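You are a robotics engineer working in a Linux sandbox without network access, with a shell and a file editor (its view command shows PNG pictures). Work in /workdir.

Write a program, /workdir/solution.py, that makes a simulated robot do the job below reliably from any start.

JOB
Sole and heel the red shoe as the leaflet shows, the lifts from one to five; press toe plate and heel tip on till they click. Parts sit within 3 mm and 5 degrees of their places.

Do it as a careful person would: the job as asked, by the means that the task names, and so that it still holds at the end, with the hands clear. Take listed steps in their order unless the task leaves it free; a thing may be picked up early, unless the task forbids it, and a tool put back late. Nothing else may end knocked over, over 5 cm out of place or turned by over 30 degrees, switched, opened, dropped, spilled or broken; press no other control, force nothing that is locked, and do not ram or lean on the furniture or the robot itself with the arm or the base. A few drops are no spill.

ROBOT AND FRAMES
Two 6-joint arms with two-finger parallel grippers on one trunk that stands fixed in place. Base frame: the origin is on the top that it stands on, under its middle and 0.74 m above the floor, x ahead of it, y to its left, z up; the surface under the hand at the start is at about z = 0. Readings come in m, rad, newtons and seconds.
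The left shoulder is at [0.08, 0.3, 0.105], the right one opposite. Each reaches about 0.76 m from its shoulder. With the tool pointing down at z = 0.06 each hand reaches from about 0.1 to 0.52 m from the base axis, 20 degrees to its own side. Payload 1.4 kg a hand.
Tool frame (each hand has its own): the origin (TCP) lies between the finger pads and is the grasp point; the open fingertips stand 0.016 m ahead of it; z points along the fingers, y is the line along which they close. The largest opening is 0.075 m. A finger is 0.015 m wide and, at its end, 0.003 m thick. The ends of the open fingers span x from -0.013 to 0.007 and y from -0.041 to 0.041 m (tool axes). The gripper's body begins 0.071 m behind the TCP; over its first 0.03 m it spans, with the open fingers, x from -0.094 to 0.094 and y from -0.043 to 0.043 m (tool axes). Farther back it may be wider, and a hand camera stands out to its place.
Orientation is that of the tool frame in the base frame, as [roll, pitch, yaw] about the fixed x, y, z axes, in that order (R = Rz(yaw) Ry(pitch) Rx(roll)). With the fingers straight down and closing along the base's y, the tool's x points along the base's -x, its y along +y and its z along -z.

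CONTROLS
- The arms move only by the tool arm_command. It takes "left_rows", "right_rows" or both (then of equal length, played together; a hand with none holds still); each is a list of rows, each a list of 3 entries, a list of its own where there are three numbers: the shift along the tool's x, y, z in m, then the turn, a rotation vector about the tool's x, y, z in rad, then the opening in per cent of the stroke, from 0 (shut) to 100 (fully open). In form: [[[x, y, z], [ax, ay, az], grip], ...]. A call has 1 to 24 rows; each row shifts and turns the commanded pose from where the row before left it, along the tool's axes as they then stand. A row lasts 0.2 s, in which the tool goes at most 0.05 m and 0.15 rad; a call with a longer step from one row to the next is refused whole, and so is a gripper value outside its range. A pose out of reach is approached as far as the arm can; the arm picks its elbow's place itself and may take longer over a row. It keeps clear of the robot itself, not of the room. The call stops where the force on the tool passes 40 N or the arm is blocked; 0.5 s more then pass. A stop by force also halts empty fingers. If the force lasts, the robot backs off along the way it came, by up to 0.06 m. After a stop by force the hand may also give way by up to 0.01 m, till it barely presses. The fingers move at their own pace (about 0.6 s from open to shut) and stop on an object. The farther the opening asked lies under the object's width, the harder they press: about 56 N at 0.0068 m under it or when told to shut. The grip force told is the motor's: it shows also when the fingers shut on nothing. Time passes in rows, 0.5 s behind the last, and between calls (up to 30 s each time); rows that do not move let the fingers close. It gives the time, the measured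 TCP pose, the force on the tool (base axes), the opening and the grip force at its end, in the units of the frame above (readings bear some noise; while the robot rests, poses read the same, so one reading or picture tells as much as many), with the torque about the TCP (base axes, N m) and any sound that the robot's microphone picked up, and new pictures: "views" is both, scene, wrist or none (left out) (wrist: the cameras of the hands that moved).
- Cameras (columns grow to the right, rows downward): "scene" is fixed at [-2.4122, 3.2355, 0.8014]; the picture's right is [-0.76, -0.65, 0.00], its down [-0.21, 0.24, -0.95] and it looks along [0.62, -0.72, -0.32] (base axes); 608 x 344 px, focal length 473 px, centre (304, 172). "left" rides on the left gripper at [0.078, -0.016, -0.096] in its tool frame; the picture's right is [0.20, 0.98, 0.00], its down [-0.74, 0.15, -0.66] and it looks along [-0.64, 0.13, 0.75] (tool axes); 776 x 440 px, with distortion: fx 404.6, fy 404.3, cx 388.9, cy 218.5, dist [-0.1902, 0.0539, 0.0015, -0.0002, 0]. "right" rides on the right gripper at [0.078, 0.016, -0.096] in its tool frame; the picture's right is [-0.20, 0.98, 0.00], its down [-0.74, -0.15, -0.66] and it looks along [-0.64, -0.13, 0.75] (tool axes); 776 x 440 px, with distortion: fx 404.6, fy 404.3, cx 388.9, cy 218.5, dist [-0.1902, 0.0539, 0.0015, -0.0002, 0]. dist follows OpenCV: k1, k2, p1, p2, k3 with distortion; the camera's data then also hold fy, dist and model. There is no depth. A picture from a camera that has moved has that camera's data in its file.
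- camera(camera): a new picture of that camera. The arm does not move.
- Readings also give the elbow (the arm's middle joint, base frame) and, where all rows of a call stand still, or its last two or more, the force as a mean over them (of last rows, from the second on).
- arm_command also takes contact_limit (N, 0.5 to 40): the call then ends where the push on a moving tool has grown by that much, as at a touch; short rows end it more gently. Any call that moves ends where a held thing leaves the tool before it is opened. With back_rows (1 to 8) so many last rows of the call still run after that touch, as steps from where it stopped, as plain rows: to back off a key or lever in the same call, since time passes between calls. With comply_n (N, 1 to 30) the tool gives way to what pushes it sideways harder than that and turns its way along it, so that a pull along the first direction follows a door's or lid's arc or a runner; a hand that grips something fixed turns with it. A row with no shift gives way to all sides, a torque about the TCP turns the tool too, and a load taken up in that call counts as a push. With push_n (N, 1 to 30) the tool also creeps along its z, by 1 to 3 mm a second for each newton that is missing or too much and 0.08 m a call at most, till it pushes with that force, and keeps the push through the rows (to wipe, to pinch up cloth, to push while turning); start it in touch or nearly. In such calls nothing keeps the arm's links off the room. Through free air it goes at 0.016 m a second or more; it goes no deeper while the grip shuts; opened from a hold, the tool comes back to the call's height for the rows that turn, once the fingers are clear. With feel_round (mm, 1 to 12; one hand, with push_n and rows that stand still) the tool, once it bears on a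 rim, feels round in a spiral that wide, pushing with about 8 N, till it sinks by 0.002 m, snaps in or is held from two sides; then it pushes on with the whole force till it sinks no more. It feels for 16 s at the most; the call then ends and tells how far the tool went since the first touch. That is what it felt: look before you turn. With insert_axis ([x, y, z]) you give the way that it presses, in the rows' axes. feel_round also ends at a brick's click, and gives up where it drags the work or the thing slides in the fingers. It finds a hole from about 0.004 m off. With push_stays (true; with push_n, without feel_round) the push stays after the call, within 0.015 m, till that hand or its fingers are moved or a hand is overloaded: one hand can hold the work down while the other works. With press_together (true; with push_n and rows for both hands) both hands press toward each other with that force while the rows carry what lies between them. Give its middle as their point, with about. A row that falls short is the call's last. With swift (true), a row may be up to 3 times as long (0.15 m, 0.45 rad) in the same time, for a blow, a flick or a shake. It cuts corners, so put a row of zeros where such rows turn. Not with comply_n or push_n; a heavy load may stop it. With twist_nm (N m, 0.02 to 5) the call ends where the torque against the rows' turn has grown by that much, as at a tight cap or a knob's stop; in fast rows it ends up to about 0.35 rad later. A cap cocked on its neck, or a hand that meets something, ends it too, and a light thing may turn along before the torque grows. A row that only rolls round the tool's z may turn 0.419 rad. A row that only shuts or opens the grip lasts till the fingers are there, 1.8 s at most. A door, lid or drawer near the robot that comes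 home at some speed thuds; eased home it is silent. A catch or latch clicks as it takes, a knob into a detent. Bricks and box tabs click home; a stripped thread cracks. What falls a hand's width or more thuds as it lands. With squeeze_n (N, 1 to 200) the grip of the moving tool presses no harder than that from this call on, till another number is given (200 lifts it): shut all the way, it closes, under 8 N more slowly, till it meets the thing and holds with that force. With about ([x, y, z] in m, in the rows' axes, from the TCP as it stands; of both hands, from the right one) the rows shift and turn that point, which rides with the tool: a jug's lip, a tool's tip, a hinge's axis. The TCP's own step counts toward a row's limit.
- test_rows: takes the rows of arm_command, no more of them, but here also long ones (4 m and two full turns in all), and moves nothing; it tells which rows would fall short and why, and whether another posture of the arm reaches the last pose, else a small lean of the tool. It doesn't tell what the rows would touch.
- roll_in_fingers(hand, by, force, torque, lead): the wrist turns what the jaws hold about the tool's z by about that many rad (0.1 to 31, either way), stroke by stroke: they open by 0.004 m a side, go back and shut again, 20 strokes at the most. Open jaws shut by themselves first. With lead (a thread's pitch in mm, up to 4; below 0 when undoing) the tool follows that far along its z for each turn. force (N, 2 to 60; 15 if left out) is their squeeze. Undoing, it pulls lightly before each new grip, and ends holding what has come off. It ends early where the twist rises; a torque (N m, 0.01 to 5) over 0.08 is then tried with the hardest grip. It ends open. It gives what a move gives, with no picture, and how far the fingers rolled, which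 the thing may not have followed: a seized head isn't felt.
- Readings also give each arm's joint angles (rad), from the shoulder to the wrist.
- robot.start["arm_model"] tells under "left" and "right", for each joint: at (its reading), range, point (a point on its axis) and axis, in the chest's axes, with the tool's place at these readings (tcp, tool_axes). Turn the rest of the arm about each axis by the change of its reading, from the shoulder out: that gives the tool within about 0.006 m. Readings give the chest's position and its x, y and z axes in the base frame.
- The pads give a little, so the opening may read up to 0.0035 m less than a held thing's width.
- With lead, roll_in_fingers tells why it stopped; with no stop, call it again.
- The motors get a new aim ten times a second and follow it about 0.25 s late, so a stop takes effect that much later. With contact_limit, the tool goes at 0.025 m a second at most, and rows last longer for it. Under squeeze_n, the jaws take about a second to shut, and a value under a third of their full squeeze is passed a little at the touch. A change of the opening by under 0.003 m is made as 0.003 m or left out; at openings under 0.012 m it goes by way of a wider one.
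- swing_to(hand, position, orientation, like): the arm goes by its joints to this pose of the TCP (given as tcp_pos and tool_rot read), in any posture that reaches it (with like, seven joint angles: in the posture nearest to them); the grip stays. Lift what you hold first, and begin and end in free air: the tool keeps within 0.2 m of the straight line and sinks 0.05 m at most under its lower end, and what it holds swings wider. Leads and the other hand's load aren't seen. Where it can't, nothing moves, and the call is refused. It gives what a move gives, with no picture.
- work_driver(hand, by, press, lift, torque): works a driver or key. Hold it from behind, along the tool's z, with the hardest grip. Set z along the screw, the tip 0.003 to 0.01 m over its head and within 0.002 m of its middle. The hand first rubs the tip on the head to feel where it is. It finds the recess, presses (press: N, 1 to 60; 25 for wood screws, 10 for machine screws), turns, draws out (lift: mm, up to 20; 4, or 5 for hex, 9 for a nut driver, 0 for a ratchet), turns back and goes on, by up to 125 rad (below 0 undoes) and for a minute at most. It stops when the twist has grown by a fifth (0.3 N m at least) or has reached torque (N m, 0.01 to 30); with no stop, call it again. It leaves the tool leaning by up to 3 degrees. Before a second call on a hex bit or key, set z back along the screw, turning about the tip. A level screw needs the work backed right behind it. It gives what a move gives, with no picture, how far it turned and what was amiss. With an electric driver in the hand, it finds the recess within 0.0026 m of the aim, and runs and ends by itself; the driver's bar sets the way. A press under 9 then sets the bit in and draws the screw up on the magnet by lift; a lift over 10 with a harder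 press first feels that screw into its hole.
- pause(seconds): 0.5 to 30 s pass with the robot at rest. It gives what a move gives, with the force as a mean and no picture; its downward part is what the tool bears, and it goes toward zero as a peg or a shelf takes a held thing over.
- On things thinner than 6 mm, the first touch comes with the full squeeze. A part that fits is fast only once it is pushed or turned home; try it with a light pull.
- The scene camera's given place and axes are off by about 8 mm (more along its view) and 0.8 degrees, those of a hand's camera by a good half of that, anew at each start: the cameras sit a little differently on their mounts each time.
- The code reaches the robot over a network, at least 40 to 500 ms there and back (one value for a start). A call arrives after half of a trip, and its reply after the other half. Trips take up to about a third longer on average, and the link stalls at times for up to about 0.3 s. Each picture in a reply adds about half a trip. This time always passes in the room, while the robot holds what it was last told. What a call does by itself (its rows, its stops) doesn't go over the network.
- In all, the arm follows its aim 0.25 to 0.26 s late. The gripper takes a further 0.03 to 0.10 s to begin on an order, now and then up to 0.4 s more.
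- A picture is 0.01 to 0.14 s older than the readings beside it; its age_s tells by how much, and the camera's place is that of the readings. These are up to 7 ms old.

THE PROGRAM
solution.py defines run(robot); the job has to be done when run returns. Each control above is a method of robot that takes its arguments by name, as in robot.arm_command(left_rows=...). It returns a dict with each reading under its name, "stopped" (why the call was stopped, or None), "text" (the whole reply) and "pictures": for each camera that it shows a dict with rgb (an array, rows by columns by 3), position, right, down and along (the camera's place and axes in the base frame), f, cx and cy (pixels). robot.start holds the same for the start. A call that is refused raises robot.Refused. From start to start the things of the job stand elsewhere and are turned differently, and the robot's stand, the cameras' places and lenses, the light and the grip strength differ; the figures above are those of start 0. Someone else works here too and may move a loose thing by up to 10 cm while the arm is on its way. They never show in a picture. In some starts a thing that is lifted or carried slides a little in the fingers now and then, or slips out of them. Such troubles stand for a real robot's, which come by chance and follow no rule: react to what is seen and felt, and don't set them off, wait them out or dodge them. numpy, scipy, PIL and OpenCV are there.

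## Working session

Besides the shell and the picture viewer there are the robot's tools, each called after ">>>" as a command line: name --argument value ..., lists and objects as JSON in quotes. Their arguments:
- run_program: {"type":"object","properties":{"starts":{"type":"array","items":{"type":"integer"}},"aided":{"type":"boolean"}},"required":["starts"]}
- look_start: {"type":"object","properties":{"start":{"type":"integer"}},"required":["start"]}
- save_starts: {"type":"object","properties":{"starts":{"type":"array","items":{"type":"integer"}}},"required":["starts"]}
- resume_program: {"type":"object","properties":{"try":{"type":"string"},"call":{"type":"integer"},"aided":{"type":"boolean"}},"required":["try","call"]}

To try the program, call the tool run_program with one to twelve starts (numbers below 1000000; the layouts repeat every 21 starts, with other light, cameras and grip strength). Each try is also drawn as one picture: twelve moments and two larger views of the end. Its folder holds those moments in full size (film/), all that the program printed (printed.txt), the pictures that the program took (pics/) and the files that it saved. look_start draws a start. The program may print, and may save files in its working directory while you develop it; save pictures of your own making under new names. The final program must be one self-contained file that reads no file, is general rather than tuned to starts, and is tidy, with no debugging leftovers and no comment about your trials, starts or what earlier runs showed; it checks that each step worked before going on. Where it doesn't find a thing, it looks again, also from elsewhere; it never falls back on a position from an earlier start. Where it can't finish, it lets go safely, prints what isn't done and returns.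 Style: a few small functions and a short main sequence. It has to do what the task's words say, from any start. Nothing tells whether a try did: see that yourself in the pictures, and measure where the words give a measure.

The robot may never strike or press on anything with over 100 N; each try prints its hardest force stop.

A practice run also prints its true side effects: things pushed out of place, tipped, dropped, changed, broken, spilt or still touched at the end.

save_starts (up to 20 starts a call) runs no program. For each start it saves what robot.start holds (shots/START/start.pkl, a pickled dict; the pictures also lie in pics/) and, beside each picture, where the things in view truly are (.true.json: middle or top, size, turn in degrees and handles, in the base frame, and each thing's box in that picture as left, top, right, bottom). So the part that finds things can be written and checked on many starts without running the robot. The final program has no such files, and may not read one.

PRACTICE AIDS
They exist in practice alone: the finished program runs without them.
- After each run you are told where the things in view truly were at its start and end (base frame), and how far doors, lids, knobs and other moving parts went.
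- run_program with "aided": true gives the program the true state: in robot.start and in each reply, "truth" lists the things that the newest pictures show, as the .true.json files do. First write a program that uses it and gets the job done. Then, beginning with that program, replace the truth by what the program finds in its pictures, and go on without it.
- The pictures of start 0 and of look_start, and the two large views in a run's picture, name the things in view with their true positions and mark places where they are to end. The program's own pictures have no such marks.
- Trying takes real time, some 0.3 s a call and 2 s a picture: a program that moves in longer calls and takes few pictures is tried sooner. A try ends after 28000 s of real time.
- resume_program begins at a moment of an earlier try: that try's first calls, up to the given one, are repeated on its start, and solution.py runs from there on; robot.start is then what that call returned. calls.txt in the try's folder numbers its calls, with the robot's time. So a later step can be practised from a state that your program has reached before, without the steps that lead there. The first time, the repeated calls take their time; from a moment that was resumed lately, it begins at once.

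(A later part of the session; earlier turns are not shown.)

```bash
cd /workdir; cat src/c_vision.py
```

```text
# ---------------------------------------------------------------- pictures

FOCAL, CENTRE, CANVAS = 404.6, np.array([480., 270.]), (960, 540)
LENS = np.array([[FOCAL, 0, CENTRE[0]], [0, FOCAL, CENTRE[1]], [0, 0, 1]])
LOOSE = spread(3, 3)
Fit = namedtuple("Fit", "pose support share info")


def project(points):
    return FOCAL * points[..., :2] / np.maximum(points[..., 2:], 0.02) + CENTRE


def rates(T, points, normals):
    """By how many pixels the edge points of a shape at T move along their normals, for each small motion of it."""
    X = apply(T, points)
    pull = FOCAL / X[:, 2:] * np.c_[normals, -(normals * X[:, :2]).sum(1) / X[:, 2]] @ T[:3, :3]
    return np.c_[pull, np.cross(points, pull)]


def facing(T):
    """How squarely the top of a thing at T faces the camera, from -1 to 1."""
    return -unit(T[:3, 3]) @ T[:3, 2]


def pixels(image, uv):
    u, v = np.moveaxis(np.rint(uv).clip(0, np.array(CANVAS) - 1).astype(int), -1, 0)
    return image[v, u]


def suits(part, rgb):
    """How well colours suit a part, from 0 to 1."""
    red, green, blue = np.moveaxis(np.log(rgb + 10), -1, 0)
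    slack = (0.12, 0.2, 0.4) + 0.25 * np.r_[np.abs(part.colour[:2]) + part.black, 0]
    return 1 / (1 + norm((np.stack([red - green, blue - green, green], -1) - part.colour) / slack, axis=-1) ** 4 / 60)


def meet(eye, uv, height):
    """Where the rays of a camera through these pixels meet a level plane."""
    rays = np.c_[(uv - CENTRE) / FOCAL, np.ones(len(uv))] @ eye[:3, :3].T
    return eye[:3, 3] + rays * (height - eye[2, 3]) / np.minimum(rays[:, 2:], -0.01)


def distinct(moves, scores, apart, count):
    """The best moves, no two of them near each other."""
    moves, best = moves[np.argsort(-scores)[:20000]], []
    while len(moves) and len(best) < count:
        best.append(moves[0])
        moves = moves[(np.abs(moves - moves[0]) > apart).any(1)]
    return np.array(best)


def hidden(points, eye, planes, margin):
    """Which points the eye cannot see for a convex solid, given by its planes."""
    out = points @ planes[:, :3].T + planes[:, 3] - margin
    rate = (eye - points) @ planes[:, :3].T
    t = -out / np.where(np.abs(rate) < 1e-9, 1e-9, rate)
    enter = np.where(rate <= -1e-9, t, 0).max(1).clip(0)
    return enter < np.where(rate > -1e-9, t, 1).min(1).clip(None, 1)


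class View:
    """An undistorted hand camera picture with its colour gradients. Poses are in the camera's frame."""

    def __init__(self, picture):
        lens = np.array([[picture["f"], 0, picture["cx"]], [0, picture["fy"], picture["cy"]], [0, 0, 1]])
        maps = cv2.initUndistortRectifyMap(lens, np.array(picture["dist"], float), None, LENS, CANVAS, cv2.CV_32FC1)
        raw = picture["rgb"].astype(np.float32)
        self.rgb = cv2.remap(raw, *maps, cv2.INTER_CUBIC, borderMode=cv2.BORDER_REPLICATE).clip(0, 255)
        covered = cv2.remap(np.ones(raw.shape[:2], np.uint8), *maps, cv2.INTER_NEAREST)
        self.inside = cv2.erode(covered, np.ones((9, 9))) > 0
        smooth, light = cv2.GaussianBlur(self.rgb, (0, 0), 0.7), 32 * (cv2.GaussianBlur(self.rgb, (0, 0), 8) + 30)
        self.gx, self.gy = cv2.Scharr(smooth, -1, 1, 0) / light, cv2.Scharr(smooth, -1, 0, 1) / light
        self.blockers, self.maps = [], {}

    def unblocked(self, X, blockers):
        """Which points lie in the picture with nothing in front of them."""
        seen = pixels(self.inside, project(X)) & (X[:, 2] > 0.03)
        for shape, T in [*self.blockers, *blockers]:
            back = inv(T)
            for _, planes, _ in shape.solids:
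                seen[seen] = ~hidden(apply(back, X[seen]), back[:3, 3], planes, 0.7 * MM)
        return seen

    def edges(self, shape, T, blockers=()):
        """The shape's edge points in sight, and the normals of the edges in the picture."""
        eye = inv(T)[:3, 3]
        sight = unit(eye - shape.points)
        points = shape.points + shape.radii[:, None] * unit(np.cross(shape.tangents, sight))
        X = apply(T, points)
        seen = self.unblocked(X, blockers) & ((shape.walls * sight).sum(1) >= shape.slants)
        for owner, planes, _ in shape.solids:
            k = seen & (shape.owners != owner)
            seen[k] = ~hidden(points[k], eye, planes, 0.2 * MM)
        along = project(X + 1e-4 * shape.tangents @ T[:3, :3].T) - project(X)
        return points[seen], unit(along[seen] @ [[0, 1], [-1, 0]])

    def profile(self, uv, normals, reach):
        """At half-pixel steps along each normal: the strength of the nearest edge, its offset and its firmness."""
        steps = np.arange(-reach - 0.5, reach + 0.6, 0.5)
        grid = (uv[:, None] + steps[:, None] * normals[:, None]).astype(np.float32)
        gx, gy = (cv2.remap(g, grid, None, cv2.INTER_CUBIC) for g in (self.gx, self.gy))
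        nx, ny = normals.T[:, :, None, None]
        power = norm(gx * nx + gy * ny, axis=2)
        firm = (power - norm(gy * nx - gx * ny, axis=2)).clip(0)[:, 1:-1]
        a, b, c = power[:, :-2], power[:, 1:-1], power[:, 2:]
        peak = (b >= a) & (b > c) & (b > 0.3 * cv2.dilate(power, np.ones((1, 11)))[:, 1:-1])
        offsets = steps[1:-1] + (0.25 * (a - c) / np.minimum(a - 2 * b + c, -1e-9)).clip(-0.5, 0.5)
        return b, offsets, peak * firm ** 2 / (firm ** 2 + 0.03 ** 2)

    def measure(self, uv, normals, reach):
        """Offset and firmness of the best edge along each normal, nearer ones being preferred."""
        power, offsets, firm = self.profile(uv, normals, reach + 0.5)
        best = np.arange(len(uv)), (firm * power ** 0.3 * np.exp(-(offsets / reach) ** 2)).argmax(1)
        return offsets[best], firm[best]

    def refine(self, shape, T, sigma, blockers=(), prior=None, reaches=(2, 2)):
        """Pull the pose T onto the picture's edges, held softly to the prior pose."""
        prior, hold = T if prior is None else prior, np.diag(1 / sigma ** 2)
        for reach in reaches:
            points, normals = self.edges(shape, T, blockers)
            if len(points) < 15:
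                return Fit(T, 0., 0, np.zeros((6, 6)))
            uv = project(apply(T, points))
            offsets, firm = self.measure(uv, normals, reach)
            target = (uv * normals).sum(1) + offsets
            for _ in range(3):
                miss, J = target - (project(apply(T, points)) * normals).sum(1), rates(T, points, normals)
                weight = 0.5 * firm / (1 + (miss / (0.3 * reach)) ** 2)
                info = J.T * weight @ J
                T = T @ exp(np.linalg.solve(info + hold, J.T @ (weight * miss) - hold @ log(inv(prior) @ T)))
        support = firm * np.exp(-(miss / 1.2) ** 2)
        return Fit(T, support.mean(), len(points) / min((shape.slants <= 0).sum(), 500), info)

    def lock(self, shape, T, doubt, blockers=()):
        """The likeliest pose of a shape that is expected at T with the covariance doubt."""
        rng, root = np.random.default_rng(0), np.linalg.cholesky(doubt)
        points, normals = self.edges(shape, T, blockers)
        if len(points) < 15:
            return T
        points, normals = points[::len(points) // 300 + 1], normals[::len(points) // 300 + 1]
        J = (rates(T, points, normals) @ root).astype(np.float32)
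        off = norm(J, axis=1).mean()
        if off > 7:
            return self.search(shape, T, rng.normal(size=(min(int(4 * off ** 2.5), 20000), 6)) @ root.T, blockers)[0].pose
        firm, moves = self.profile(project(apply(T, points)), normals, 25)[2], np.zeros((1, 6))
        for scatter, count in (1.3, 2500), (0.5, 30), (0.3, 30), (0.2, 30), (0.1, 30):
            moves = np.r_[moves, (moves[:, None] + scatter * rng.normal(size=(len(moves), count, 6))).reshape(-1, 6)]
            near = np.exp(-(np.subtract.outer(*[np.arange(101) / 2] * 2) / max(1.2, 0.3 * scatter * off)) ** 2)
            at = (2 * moves.astype(np.float32) @ J.T + 50.5).clip(0, 100).astype(np.int32)
            score = 60 * (firm @ near).clip(0, 1)[np.arange(len(J)), at].mean(1) - (moves ** 2).sum(1) / 2
            moves = moves[np.argsort(-score)[:30]]
        return T @ exp(root @ moves[0])

    def track(self, shape, T, doubt, blockers=()):
        """The fit, by this picture alone, of a shape that is expected at T with the covariance doubt."""
        return self.refine(shape, self.lock(shape, T, doubt, blockers), LOOSE, blockers)

    def check(self, shape, T, tight, wide, lead=0.08):
        """The fit of a shape that ought to be at T, and whether it plainly is elsewhere."""
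        near, far = (self.refine(shape, self.lock(shape, T, np.diag(sigma ** 2)), sigma, prior=T) for sigma in (tight, wide))
        points, normals = self.edges(shape, far.pose)
        apart = ((project(apply(far.pose, points)) - project(apply(near.pose, points))) * normals).sum(1)
        return (far, True) if far.support > near.support + lead and np.mean(apart ** 2) > 1 else (near, False)

    def response(self, blur):
        """For eight directions, how near each pixel is to an edge across that direction."""
        if not self.maps:
            self.maps[0] = []
            xx, xy, yy = ((a * b) @ np.ones(3, np.float32) for a, b in
                          [(self.gx, self.gx), (self.gx, self.gy), (self.gy, self.gy)])
            for angle in np.arange(8) * np.pi / 8:
                c, s = float(np.cos(angle)), float(np.sin(angle))
                across = (c * c * xx + 2 * c * s * xy + s * s * yy).clip(0)
                firm = (np.sqrt(across) - 1.5 * np.sqrt((xx + yy - across).clip(0))).clip(0)
                self.maps[0].append(cv2.blur(firm ** 2 / (firm ** 2 + 0.03 ** 2), (3, 3)) * self.inside)
        if blur not in self.maps:
            near = [cv2.GaussianBlur(cv2.dilate(firm, np.ones((blur, blur))), (0, 0), blur / 2) for firm in self.maps[0]]
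            clutter = cv2.blur(sum(near) / 8, (21, 21))
            self.maps[blur] = np.stack([firm - clutter for firm in near], -1)
        return self.maps[blur]

    def free(self, blockers):
        """Mask of the picture outside the blockers."""
        mask = self.inside.astype(np.uint8)
        for shape, T in [*self.blockers, *blockers]:
            for _, _, corners in shape.solids:
                outline = cv2.convexHull(project(apply(T, corners)).clip(-3000, 3000).astype(np.int32))
                cv2.fillConvexPoly(mask, outline, 0)
        return cv2.erode(mask, np.ones((7, 7))) > 0

    def scores(self, shape, T, moves, blur, free, count=60):
        """How well the shape's outline lies on edges, for many moves away from the pose T."""
        if len(moves) > 4000:
            return np.concatenate([self.scores(shape, T, some, blur, free, count) for some in np.array_split(moves, 4)])
        always = np.flatnonzero((shape.slants <= 0) & (shape.radii == 0))
        k = always[np.linspace(0, len(always) - 1, count).astype(int)]
        R = (T[:3, :3] @ Rotation.from_rotvec(moves[:, 3:]).as_matrix()).astype(np.float32).reshape(-1, 3)
        X, D = ((R @ v[k].T.astype(np.float32)).reshape(-1, 3, count) for v in (shape.points, shape.tangents))
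        X += apply(T, moves[:, :3]).astype(np.float32)[:, :, None]
        x, y = (X[:, i] / np.maximum(X[:, 2], 0.02) for i in (0, 1))
        way = np.rint(np.arctan2(D[:, 0] - x * D[:, 2], y * D[:, 2] - D[:, 1]) * (8 / np.pi)).astype(np.int32) & 7
        u, v = ((FOCAL * w + size / 2 + 0.5).clip(0, size - 1).astype(np.int32) for w, size in zip((x, y), CANVAS))
        at = v * CANVAS[0] + u
        seen = free.ravel()[at]
        return (self.response(blur).ravel()[at * 8 + way] * seen).sum(1) / (0.6 * seen.sum(1) + 0.4 * count)

    def search(self, shape, T, moves, blockers=(), sigma=LOOSE, keep=3):
        """Fits of the shape, the best first, starting from many moves away from the pose T."""
        rng, free, scatter = np.random.default_rng(0), self.free(blockers), moves.std(0) + 1e-6
        centre, size = moves.mean(0), np.ptp(shape.points, axis=0).max()
        pixel = np.median(norm(apply(T, moves[:, :3]), axis=1)) / FOCAL * np.r_[1, 1, 1, [2 / size] * 3]
        moves = distinct(moves, self.scores(shape, T, moves, 9, free, 36), 14 * pixel, 20 * keep)
        for blur in (9, 5, 5, 3, 3):
            near = moves[:, None] + rng.normal(size=(len(moves), 30, 6)) * 0.6 * np.minimum(blur * pixel, scatter)
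            near[:, 0] = moves
            score = self.scores(shape, T, near.reshape(-1, 6), blur, free).reshape(len(moves), -1)
            moves, score = near[np.arange(len(moves)), score.argmax(1)], score.max(1)
        fits = [self.refine(shape, T @ exp(move), sigma, blockers, T @ exp(np.where(scatter > sigma, move, centre)),
                            (6, 4, 3, 2, 2))
                for move in distinct(moves, score, np.maximum(5 * pixel, scatter / 5), keep)]
        return sorted(fits, key=lambda fit: -fit.support * min(fit.share, 0.6))

    def colour(self, part, T, blockers=()):
        """The colour of the part's face at T."""
        X = apply(T, np.r_[part.face, 0.9 * part.face + 0.1 * np.roll(part.face, len(part.face) // 2, 0)])
        X = X[self.unblocked(X, blockers)]
        return np.median(pixels(self.rgb, project(X)), axis=0) if len(X) > 3 else np.array([0., 255, 0])

    def markings(self, part, T):
        """How much the face at T speaks for this side of a heel part: the top has a figure or ribs between the holes."""
        if part.board is not HEEL_BOARD:
            return 0
        x, y = np.meshgrid(np.linspace(4.5, 19.5, 31), np.linspace(-7, 7, 29))
        X = apply(T, np.stack([x * MM - part.seat[0, 3], y * MM, np.full_like(x, part.thick)], -1))
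        profile = np.log(cv2.remap(self.rgb, project(X).astype(np.float32), None, cv2.INTER_LINEAR).mean(2) + 5).mean(0)
        contrast = np.std(profile - np.polyval(np.polyfit(x[0], profile, 3), x[0]))
        return part.side * 0.2 * np.tanh(np.log(contrast / 0.06 + 1e-3))
```

```bash
cd /workdir; cat src/d_arm.py
```

```text
# ---------------------------------------------------------------- arms

def camera_pose(picture):
    axes = np.transpose([picture[key] for key in ("right", "down", "along")])
    return pose(picture["position"], Rotation.from_matrix(axes).as_rotvec())


class Arm:
    """One arm. Poses of its tool are true ones: the readings put right by the calibration."""

    MASSES = np.array([0, 0, 1.15, 0.73, 0.22, 0.4, 0.7])
    SOFTNESS = np.array([0, 0.04, 0.03, 0.7, 0.8, 0.29]) * DEG
    PLAY = np.array([0.08, 0.03, 0.01, 0.01, 0.045, 0.055]) * DEG

    def __init__(self, robot, hand):
        self.robot, self.hand, start = robot, hand, robot.start
        model = start["arm_model"][hand]
        self.moving = np.ptp(model["range"], axis=1) > 0.1
        self.at, self.limits, points, axes = (np.array(model[key])[self.moving] for key in ("at", "range", "point", "axis"))
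        self.points, self.axes = points + start["chest position"], unit(axes)
        turn = Rotation.from_matrix(np.transpose(model["tool_axes"])).as_rotvec()
        self.home = pose(np.add(model["tcp"], start["chest position"]), turn)
        self.base, self.offsets, self.flange, self.local = np.eye(4), np.zeros(6), np.eye(4), np.eye(4)
        self.q, self.slack, self.opening = None, np.zeros(6), 100
        self.held, self.grasp, self.grasps, self.span = None, None, [], 0
        self.heard, self.bias = "", np.eye(4)
        self.read(start)
        self.aim = self.reading
        self.mount = self.told_mount = inv(self.reading) @ camera_pose(start["pictures"][hand])

    def chain(self, q):
        """The tool's pose, the joints' twists, the torques of the arm's weight and the joints' places."""
        T, axes, points = np.eye(4), [], []
        for axis, point, angle in zip(self.axes, self.points, q - self.at):
            axes.append(T[:3, :3] @ axis)
            points.append(apply(T, point))
            joint = pose(turn=axis * angle)
            joint[:3, 3] = point - joint[:3, :3] @ point
            T = T @ joint
        T, axes, points = T @ self.home, np.array(axes), np.array(points)
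        levers = np.r_[points, [apply(T, np.array([0.01, 0, -0.1]))]] - points[:, None]
        moments = (np.triu(np.tile(self.MASSES, (6, 1)))[:, :, None] * levers).sum(1)
        torques = 9.81 * (axes[:, 1] * moments[:, 0] - axes[:, 0] * moments[:, 1])
        return T, np.c_[np.cross(points, axes), axes].T, torques, points

    def joints(self, T, q):
        """The joint angles near q that give a pose; None where there are none."""
        for _ in range(22):
            now, twists, *_ = self.chain(q)
            miss = log(inv(now) @ T)
            if np.abs(miss).max() < 1e-5:
                return q
            J = adjoint(inv(now)) @ twists
            step = np.linalg.solve(J.T @ J + 1e-6 * np.eye(6), J.T @ miss)
            q = q + step * min(1, 0.4 / np.abs(step).max())
        return None

    def read(self, reply):
        told = {key[len(self.hand) + 1:]: value for key, value in reply.items() if key.startswith(self.hand)}
        self.force, self.width = np.array(told["ft_force"]), told["grip_width"]
        turn = Rotation.from_euler("xyz", told["tool_rot"]).as_rotvec()
        self.told = pose(told["tcp_pos"], turn)
        self.stand(self.told @ self.bias, np.array(told["joint angles"])[self.moving])

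    def stand(self, reading, angles):
        """Take in a reading of the tool's pose, and reckon how the joints bend and where they stand in their play."""
        q = self.joints(reading, angles)
        q = angles if q is None else q
        self.slack = (self.slack - (q - (q if self.q is None else self.q))).clip(-self.PLAY, self.PLAY)
        self.reading, self.q, self.bent = reading, q, q + self.slack + self.SOFTNESS * self.chain(q)[2]

    def tool(self, q=None):
        """The tool's true pose, now or at other joint readings."""
        bent = self.bent if q is None else q + self.SOFTNESS * self.chain(q)[2]
        return self.base @ self.chain(bent + self.offsets)[0] @ self.flange @ self.local

    def camera(self):
        return self.tool() @ self.mount

    def solve(self, T, q):
        """The joint readings at which the tool truly stands at T; None where there are none."""
        q = self.joints(inv(self.base) @ T @ inv(self.flange @ self.local), q)
        return None if q is None else q - self.offsets - self.SOFTNESS * self.chain(q - self.offsets)[2]

    def nearest(self, T, spare=0.015):
        """The joint readings for T, cut back to the joints' limits."""
        for seed in self.at, self.q:
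            q = self.solve(T, seed)
            if q is not None:
                return q.clip(self.limits[:, 0] + spare, self.limits[:, 1] - spare)
        raise Missed(f"The {self.hand} hand cannot reach a place.")

    def margin(self, T):
        """How far the joints stay from their limits with the tool at T."""
        q = self.solve(T, self.at)
        return -1 if q is None else min((q - self.limits[:, 0]).min(), (self.limits[:, 1] - q).min())

    def forearm(self, T):
        """Points along the forearm and the wrist with the tool at T."""
        q = self.solve(T, self.at)
        if q is None:
            return np.zeros((0, 3))
        reading, _, _, points = self.chain(q)
        return apply(T @ inv(reading), np.r_[np.linspace(points[2], points[3], 7), np.linspace(points[3], points[4], 3)])

    def reaches(self, *poses):
        """Whether the arm can go through these poses without meeting itself."""
        way = [self.aim] + [self.chain(self.nearest(T))[0] for T in poses]
        return "fall short" not in self.robot.test_rows(**{self.hand + "_rows": self.rows(way)})["text"]

    def rows(self, way):
        steps = [log(inv(a) @ b) for a, b in zip(way, way[1:])]
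        return [[step[:3].tolist(), step[3:].tolist(), self.opening] for step in steps]

    def send(self, rows, **options):
        """Play the rows; tell whether they ran to their end."""
        for first in range(0, len(rows), 24):
            reply = self.robot.arm_command(**{self.hand + "_rows": rows[first:first + 24]}, views="none", **options)
            self.read(reply)
            self.heard += str(reply.get("heard", ""))
            stopped = reply["stopped"] or any("out of reach" in key for key in reply)
            self.aim = self.reading if stopped else self.aim
            if self.held and self.width < self.span - 9 * MM:
                raise Missed(f"The {self.held.name} slipped from the fingers.")
            if stopped:
                return False
        return True

    def follow(self, way, **options):
        """Go along poses as they read."""
        self.aim = way[-1]
        return self.send(self.rows(way), **options)

    def swing(self, *stations, pace=0.03):
        """Go by the joints through the stations."""
        way = [self.chain(self.q)[0]]
        for a, b in zip((self.q, *stations), stations):
            fine = [self.chain(q)[0] for q in np.linspace(a, b, 9)]
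            steps = np.array([log(inv(A) @ B) for A, B in zip(fine, fine[1:])])
            count = int(8 * max(norm(steps[:, :3], axis=1).max() / pace, norm(steps[:, 3:], axis=1).max() / 0.13)) + 1
            way += [self.chain(q)[0] for q in np.linspace(a, b, count + 1)[1:]]
        return self.follow(way)

    def line(self, start, end, pace, **options):
        step = log(inv(start) @ end)
        count = int(max(norm(step[:3]) / pace, norm(step[3:]) / 0.08)) + 1
        return self.follow([start @ exp(step * t) for t in np.linspace(0, 1, count + 1)], **options)

    def go(self, T, gain=0.7, pace=0.01, **options):
        """Go straight to a pose, making up the given share of what the last move fell short by."""
        q = self.nearest(T)
        q = q - (self.slack + self.q - q).clip(-self.PLAY, self.PLAY)
        return self.line(self.aim @ exp(gain * log(inv(self.aim) @ self.reading)), self.chain(q)[0], pace, **options)

    def shift(self, by, pace=0.01, **options):
        """Shift the commanded pose, which may lie beyond a touch."""
        turn = self.aim[:3, :3] @ self.tool()[:3, :3].T
        return self.line(self.aim, pose(turn @ by) @ self.aim, pace, **options)

    def open(self, width, **options):
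        """Set the opening of the fingers."""
        self.opening = float(np.clip(100 * width / 0.075, 0, 100))
        self.send([[[0, 0, 0], [0, 0, 0], self.opening]] * 2, **options)

    def press(self, force):
        """Push straight down with a force, and keep the commanded pose in mind."""
        self.send(self.rows([self.aim] * 8), push_n=force, insert_axis=(-self.tool()[2, :3]).tolist())
        self.aim = self.reading

    def picture(self):
        picture = self.robot.camera(camera=self.hand)["pictures"][self.hand]
        self.stand(camera_pose(picture) @ inv(self.told_mount), self.q)
        self.bias = inv(self.told) @ self.reading
        return View(picture)
```

```bash
cd /workdir; cat src/e_world.py src/f_route.py
```

```text
# ---------------------------------------------------------------- the world

class Mark:
    """A thing at rest, with what is known of its pose before any picture."""

    def __init__(self, shape, T, sigma):
        self.shape, self.pose, self.prior, self.sigma, self.columns = shape, T, T, sigma, None


class World:
    """Where the things lie and how the arms err, as all pictures so far are best explained."""

    ARM_SIGMA = np.r_[spread((15, 8, 8), 1), np.array([1, 1, 1, 4, 4, 4]) * DEG, spread(1, 0.25)]
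    LOCAL_SIGMA, FIT_SIGMA = spread(0.3, 0.1), spread(0.15, 0.3)

    def __init__(self, robot):
        self.left, self.right = self.arms = Arm(robot, "left"), Arm(robot, "right")
        self.left.columns, self.right.columns = np.arange(36).reshape(2, 18)
        self.marks, self.shots, self.shoe, self.boards = [], [], None, {}
        self.loose, self.stock, self.places, self.last, self.blocked = list(PARTS), list(PARTS), {}, {}, []
        self.covariance = np.diag(np.tile(self.ARM_SIGMA, 2) ** 2)

    def add(self, shape, T, sigma):
        mark = Mark(shape, T, sigma)
        mark.columns = len(self.covariance) + np.arange(6)
        self.marks.append(mark)
        self.covariance = block_diag(self.covariance, np.diag(sigma ** 2))
        return mark

    def effects(self, arm, bent):
        """The tool's pose at these joint angles, and how each error of the arm moves it."""
        chain, twists, *_ = arm.chain(bent + arm.offsets)
        back = adjoint(inv(chain @ arm.flange))
        return arm.base @ chain @ arm.flange, np.c_[back, back @ twists, np.eye(6)]

    def adjust(self):
        """One Gauss-Newton step on the arms' errors and the marks' poses. Each picture has a small error of its own."""
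        hold = 1 / np.concatenate([self.ARM_SIGMA] * 2 + [mark.sigma for mark in self.marks]) ** 2
        state = np.concatenate([np.r_[log(arm.base), arm.offsets, log(arm.flange)] for arm in self.arms]
                               + [log(inv(mark.prior) @ mark.pose) for mark in self.marks])
        H, g, systems = np.diag(hold), -hold * state, []
        for shot in self.shots:
            tool, effects = self.effects(shot.arm, shot.bent)
            columns = np.concatenate([shot.arm.columns] + [mark.columns for mark in shot.fits])
            misses = [log(inv(tool @ shot.arm.mount @ fit.pose) @ mark.pose) for mark, fit in shot.fits.items()]
            B = np.vstack([-adjoint(inv(mark.pose) @ tool) for mark in shot.fits])
            W, J = shot.info * shot.trust[:, None], np.c_[B @ effects, np.eye(len(B))]
            gain = np.linalg.solve(np.diag(shot.calm / self.LOCAL_SIGMA ** 2) + B.T @ W @ B, B.T @ W)
            pull = J.T @ (W - W @ B @ gain)
            H[np.ix_(columns, columns)] += pull @ J
            g[columns] -= pull @ np.concatenate(misses)
            systems.append((shot, columns, np.concatenate(misses), J, B, gain))
        self.covariance = inv(H)
        step = self.covariance @ g
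        for arm in self.arms:
            base, offsets, flange = step[arm.columns].reshape(3, 6)
            arm.base, arm.offsets, arm.flange = arm.base @ exp(base), arm.offsets + offsets, arm.flange @ exp(flange)
        for mark in self.marks:
            mark.pose = mark.pose @ exp(step[mark.columns])
        for shot, columns, miss, J, B, gain in systems:
            miss = miss + J @ step[columns]
            local = -gain @ miss
            miss = miss + B @ local
            shot.trust = np.repeat(1 / (1 + (miss * (shot.info @ miss)).reshape(-1, 6).sum(1) / 12), 6)
            shot.calm, shot.arm.local = min(1, 10 / (4 + norm(local / self.LOCAL_SIGMA) ** 2)), exp(local)
        return np.abs(step).max()

    def note(self, arm, fits):
        """Take in the fits of one picture."""
        floor = np.diag(self.FIT_SIGMA ** 2)
        info = block_diag(*[fit.info @ inv(np.eye(6) + floor @ fit.info) for fit in fits.values()])
        self.shots.append(SimpleNamespace(arm=arm, bent=arm.bent, fits=fits, info=info, trust=np.ones(len(info)), calm=1))
        for turn in range(8):
            if self.adjust() < 0.002 and turn:
                break

    def doubt(self, arm, mark):
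        """The covariance of the mark's pose as the arm's camera will see it."""
        tool, effects = self.effects(arm, arm.bent)
        B, columns = -adjoint(inv(mark.pose) @ tool), np.r_[arm.columns, mark.columns]
        J = np.c_[B @ effects, np.eye(6)]
        return J @ self.covariance[np.ix_(columns, columns)] @ J.T + B * (2 * self.LOCAL_SIGMA) ** 2 @ B.T

    def sight(self, view, arm, mark):
        """The fit of a mark where it is expected; None where it does not show there."""
        T = inv(arm.camera()) @ mark.pose
        blockers = [] if mark is self.shoe else [(self.shoe.shape, inv(arm.camera()) @ self.shoe.pose)]
        if norm(T[:3, 3]) > 0.45 or len(view.edges(mark.shape, T, blockers)[0]) < 25:
            return None
        fit = view.track(mark.shape, T, 2 * self.doubt(arm, mark), blockers)
        return fit if fit.support > 0.5 and fit.share > 0.2 and (mark is self.shoe or facing(fit.pose) > 0.25) else None

    def snap(self, arm):
        """A picture in which the fingers are known to hide things."""
        view = arm.picture()
        view.blockers = [(finger_shape(arm.width), inv(arm.mount))]
        return view

    def look(self, arm):
        """Take a picture and learn from all known things in it. Gives the view and their fits."""
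        view = self.snap(arm)
        if arm.held and arm.grasps:
            self.fit_held(view, arm)
        fits = {mark: fit for mark in [self.shoe, *self.places.values()] if (fit := self.sight(view, arm, mark))}
        if fits:
            self.note(arm, fits)
        else:
            arm.local = np.eye(4)
        return view, fits

    def fit_held(self, view, arm):
        """Find how the held part sits in the fingers: in one of the ways that it has sat, unless it has plainly slid."""
        shape, tight = arm.held.shape, spread(0.35, (0.4, 0.4, 1))
        T = max((inv(arm.mount) @ grasp for grasp in arm.grasps), key=lambda T: view.refine(shape, T, tight).support)
        for wide in spread(2, 4), spread(6, 12):
            fit, moved = view.check(shape, T, tight, wide, 0.14 if arm.held.black else 0.08)
            if fit.support > 0.6:
                break
        if fit.support < 0.4:
            raise Missed(f"The {arm.held.name} does not show in the fingers.")
        arm.grasp = arm.mount @ fit.pose
        arm.grasps += [arm.grasp] * moved
        view.blockers.append((shape, fit.pose))

    def fit_fingers(self, arm):
        """Find how the camera sits on the hand, from its open fingers; tell whether they showed well."""
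        moves = np.random.default_rng(0).normal(size=(6000, 6)) * spread((6, 4, 6), 0)
        fit = arm.picture().search(finger_shape(arm.width), inv(arm.mount), moves, sigma=spread(6, 0.3))[0]
        if fit.support > 0.7:
            arm.mount = inv(fit.pose)
        return fit.support > 0.7

    def spot_shoe(self, arm):
        """Seek the shoe at the largest red patch in a picture; tell whether it is there."""
        view, eye = self.snap(arm), arm.camera()
        red, green, blue = cv2.GaussianBlur(view.rgb, (0, 0), 2).transpose(2, 0, 1) + 10
        _, labels, sizes, _ = cv2.connectedComponentsWithStats(((red > 2.3 * np.maximum(green, blue))
                                                                & view.free(())).astype(np.uint8))
        if sizes[1:, 4].max(initial=0) < 2500:
            return False
        patch = meet(eye, np.argwhere(labels == 1 + sizes[1:, 4].argmax())[::10, ::-1], SHOE_HEIGHT - 0.005)
        middle, shape, fits = patch.mean(0), shoe_shape(), []
        way = np.linalg.svd(patch - middle, full_matrices=False)[2][0]
        moves = np.random.default_rng(0).normal(size=(30000, 6)) * spread((18, 18, 10), (3, 3, 7))
        moves = moves @ adjoint(pose((0.09, 0, 0.02))).T
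        for yaw in np.arctan2(way[1], way[0]) + np.array([0, np.pi]):
            T = level((*middle[:2], SHOE_HEIGHT), yaw) @ pose((-0.08, 0, 0))
            fits += view.search(shape, inv(eye) @ T, moves)
        fit = max(fits, key=lambda fit: fit.support * min(fit.share, 0.6))
        if fit.support < 0.55 or fit.share < 0.5:
            return False
        T = eye @ fit.pose
        self.shoe = self.add(shape, level((*T[:2, 3], SHOE_HEIGHT), heading(T)), spread((50, 50, 2), (0.1, 0.1, 20)))
        self.note(arm, {self.shoe: fit})
        return True

    def guesses(self, part, eye, uv):
        """Batches of poses for a part that shows at these pixels: lying, then tipped, leaning or on the shoe."""
        rng = np.random.default_rng(len(self.shots))
        yaws = np.arange(0, 2 * np.pi, max(5 * MM / norm(part.shape.points, axis=1).max(), 3 * DEG))
        kinds = [(up(part.foot), [0, BOARD_HEIGHT, BLOCK_HEIGHT, BLOCK_HEIGHT], 0, len(uv) * len(yaws))]
        if part.name in self.last:
            kinds += [(part.lying, [0, 0, BOARD_HEIGHT], DEG, 2 * len(uv) * len(yaws))] * bool(part.lying[0, 2])
            kinds += [(part.lying, np.linspace(0.003, 0.035), 16 * DEG, 150000), (up(0), np.linspace(0.12, 0.17), 12 * DEG, 150000)]
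        for rest, heights, sway, count in kinds:
            k = rng.permutation(max(count, len(uv) * len(yaws)))[:count]
            places = meet(eye, uv[k % len(uv)], rng.choice(heights, (count, 1)) + rest[2, 3] + part.thick) - (0, 0, part.thick)
            angles = np.c_[sway * rng.normal(size=(count, 2)), yaws[k // len(uv) % len(yaws)]] + (0, log(rest)[4], 0)
            by_shoe = self.shoe.shape.distances(apply(inv(self.shoe.pose), places)) < 0.045
            moves = np.c_[places, Rotation.from_euler("xyz", angles).as_rotvec()][by_shoe | (heights[0] < 0.1)]
            if len(moves) > 50:
                yield moves, bool(heights[0] > 0.1)

    def sightings(self, view, eye, part):
        """All fits of a part in the picture that are clear and have its colour."""
        marks = [self.shoe] + [mark for other, mark in self.places.items() if other.name != part.name]
        others = [(mark.shape, inv(eye) @ mark.pose) for mark in marks]
        small = cv2.resize(view.rgb, None, fx=1 / 3, fy=1 / 3, interpolation=cv2.INTER_AREA)
        likely = cv2.dilate(cv2.erode((suits(part, small) > 0.7).astype(np.uint8), np.ones((2, 2))), np.ones((5, 5)))
        uv = 6 * np.argwhere(likely[::2, ::2] & view.free(others[1:])[::6, ::6])[:, ::-1]
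        spots = meet(eye, uv, BLOCK_HEIGHT)
        uv = uv[(norm(spots - eye[:3, 3], axis=1) < 0.4) & (np.hypot(spots[:, 0] - 0.06, np.abs(spots[:, 1]) - 0.3) < 0.57)]
        for moves, on_shoe in self.guesses(part, eye, uv) if len(uv) else ():
            for fit in view.search(part.shape, inv(eye), moves, others[on_shoe:], keep=4):
                colour = view.colour(part, fit.pose, others[on_shoe:])
                rivals = [suits(other, colour) for other in HEEL_PARTS if other.board is part.board]
                clear = fit.support > 0.65 and fit.share > 0.7 and facing(fit.pose) > 0.35
                if clear and suits(part, colour) >= max([0.6, *rivals]):
                    yield fit

    def spot(self, arm, part, votes):
        """Seek a part anywhere in a new picture, either way up if it has been lost. Gives the side with the most votes."""
        view, found = self.look(arm)[0], {}
        for side in (part, part.other) if part.name in self.last else (part,):
            scored = [(fit.support + view.markings(side, fit.pose), fit) for fit in self.sightings(view, arm.camera(), side)]
            if scored:
                score, found[side] = max(scored, key=lambda both: both[0])
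                votes[side] += score - 0.6
        side = max(found, key=votes.get, default=None)
        if side:
            self.places.pop(side.other, None)
            self.place(side, arm.camera() @ found[side].pose)
            self.note(arm, {self.places[side]: found[side]})
        return side

    def place(self, part, T, shift=10, turn=5):
        """Expect a part at T. One that is low down and nearly level lies flat."""
        flat = tilt(T) < 5 * DEG and T[2, 3] < 0.05
        T = level(T[:3, 3], heading(T)) if flat else T
        self.places[part] = self.add(part.shape, T, spread(shift, (0.4, 0.4, turn) if flat else turn))

    def lay_out(self, part):
        """A part found on its block tells where its board and the other parts on that are."""
        mark = self.places[part]
        if part in self.stock and abs(mark.pose[2, 3] - part.home[2, 3]) < 5 * MM:
            self.boards[part.board] = Shape().add(part.board, inv(part.home)), mark
            for other in self.stock:
                if other.board is part.board and other is not part:
                    self.place(other, mark.pose @ inv(part.home) @ other.home, 3, 2)

    def forget(self, part):
        self.last[part.name] = self.places.pop(part).pose[:3, 3]

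    def obstacles(self, spare=None):
        """The shapes and poses of all known things but the spared part."""
        things = [(self.shoe.shape, self.shoe), (PINS, self.shoe), *self.boards.values()] if self.shoe else []
        things += [(part.shape, mark) for part, mark in self.places.items() if part is not spare]
        return [(TRUNK, np.eye(4))] + [(shape, mark.pose) for shape, mark in things]

    def distances(self, points, spare=None):
        """About how far each of the points is from the things on the table."""
        return np.min([shape.distances(apply(inv(T), points)) for shape, T in self.obstacles(spare)], axis=0)

    def other(self, arm):
        return self.arms[arm is self.left]

    def nearer(self, point):
        """The arms, first the one on whose side a point lies."""
        return self.arms if point[1] > 0.06 else self.arms[::-1]

    def seat(self, part):
        return self.shoe.pose @ part.seat

    def join(self, part):
        """From now on the part belongs to the shoe."""
        self.shoe.shape.add(part.shape, part.seat)
        self.loose.remove(part)
        self.places.pop(part, None)
# ---------------------------------------------------------------- ways through free air

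def clearance(world, arm, T, width=None, spare=None):
    """About how much more room than they need the arm at T and what it holds have, leaving out the spared part."""
    points, need = hand_points(round(arm.width if width is None else width, 3))
    if arm.held and arm.held is not spare:
        load = apply(arm.grasp, arm.held.shape.points[::3])
        points, need = np.r_[points, load], np.r_[need, [1.5 * MM] * len(load)]
    forearm = arm.forearm(T)
    points, need = np.r_[apply(T, points), forearm], np.r_[need, np.linspace(0.04, 0.058, len(forearm))]
    return (np.minimum(points[:, 2], world.distances(points, spare)) - need).min()


def tucked(q):
    """The posture drawn in and raised, in which the arm swings over everything."""
    return np.r_[np.clip(q[0], -1, 1), -0.32, 1.714, 1.429, np.pi / 2, q[5]]


def resting(arm):
    """The posture in which an arm waits; the left one turns aside, as the right one comes far over."""
    return tucked(arm.at) - (0.5 * (arm.hand == "left"), 0, 0, 0, 0, 0)


def room(world, arm, stations):
    """The least clearance on the way through the stations."""
    return min(clearance(world, arm, arm.tool(a + t ** 1.5 * (b - a)))
               for a, b in zip(stations, stations[1:]) for t in np.linspace(0, 1, 13)[1:])


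def way_out(world, arm, q):
    """Stations from q to the tucked posture that keep clear of things."""
    T, ways = arm.tool(q), [[q, tucked(q)]]
    wanted = min(0.015, clearance(world, arm, T))
    for shift in [(0, 0, 0.03), (-0.04, 0, 0.02), (0, 0.04, 0.03), (0, 0.07, 0.06), (-0.07, 0, 0.02), (0, -0.05, 0.04)]:
        if room(world, arm, ways[-1]) >= wanted:
            return ways[-1]
        if arm.margin(pose(shift) @ T) > -0.3:
            aside = arm.nearest(pose(shift) @ T, 0.04)
            ways.append([q, aside, tucked(aside)])
    return max(ways, key=lambda way: room(world, arm, way))


def route(world, arm, q, least):
    """Stations to q. The arm draws in by the least share or more, till it crosses high enough and clear of things."""
    if not least and norm(log(inv(arm.tool()) @ arm.tool(q)) / spread(120, 50)) < 1 and room(world, arm, [arm.q, q]) > 0.012:
        return [q]
    out, back = way_out(world, arm, arm.q), way_out(world, arm, q)
    for share in np.linspace(least, 1, 6):
        ends = [way[-2] + share * (way[-1] - way[-2]) for way in (out, back)]
        x, _, z = np.transpose([arm.tool(between)[:3, 3] for between in np.linspace(*ends, 7)])
        if x.max() < 0.38 and z.min() > 0.075 and room(world, arm, [ends[0], np.mean(ends, 0), ends[1]]) > 0.02:
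            break
    return out[1:-1] + ends + back[-2::-1]


def travel(world, arm, T=None):
    """Go to a pose through free air, or with none to the resting posture."""
    q = resting(arm) if T is None else arm.nearest(T, 0.04)
    if not any(arm.swing(*route(world, arm, q, least)) for least in (0, 1)):
        raise Missed(f"The {arm.hand} arm did not get through.")


def gaze(world, arm, target, yaw, distance):
    """Bring a place into the camera's view, clear of the fingers; tell whether that can be done."""
    for farther, lean in product((0, 0.03, 0.06), np.arange(0, 36, 4) * DEG):
        sight = apply(arm.mount, (distance + farther) * unit(np.array([0, -0.17, 1])))
        T = pose(target) @ pointing(yaw, lean) @ pose(-sight)
        if arm.margin(T) > 0.08 and T[2, 3] > 0.075 and clearance(world, arm, T) > 0.012:
            try:
                travel(world, arm, T)
            except Missed:
                return False
            return True
    return False
```

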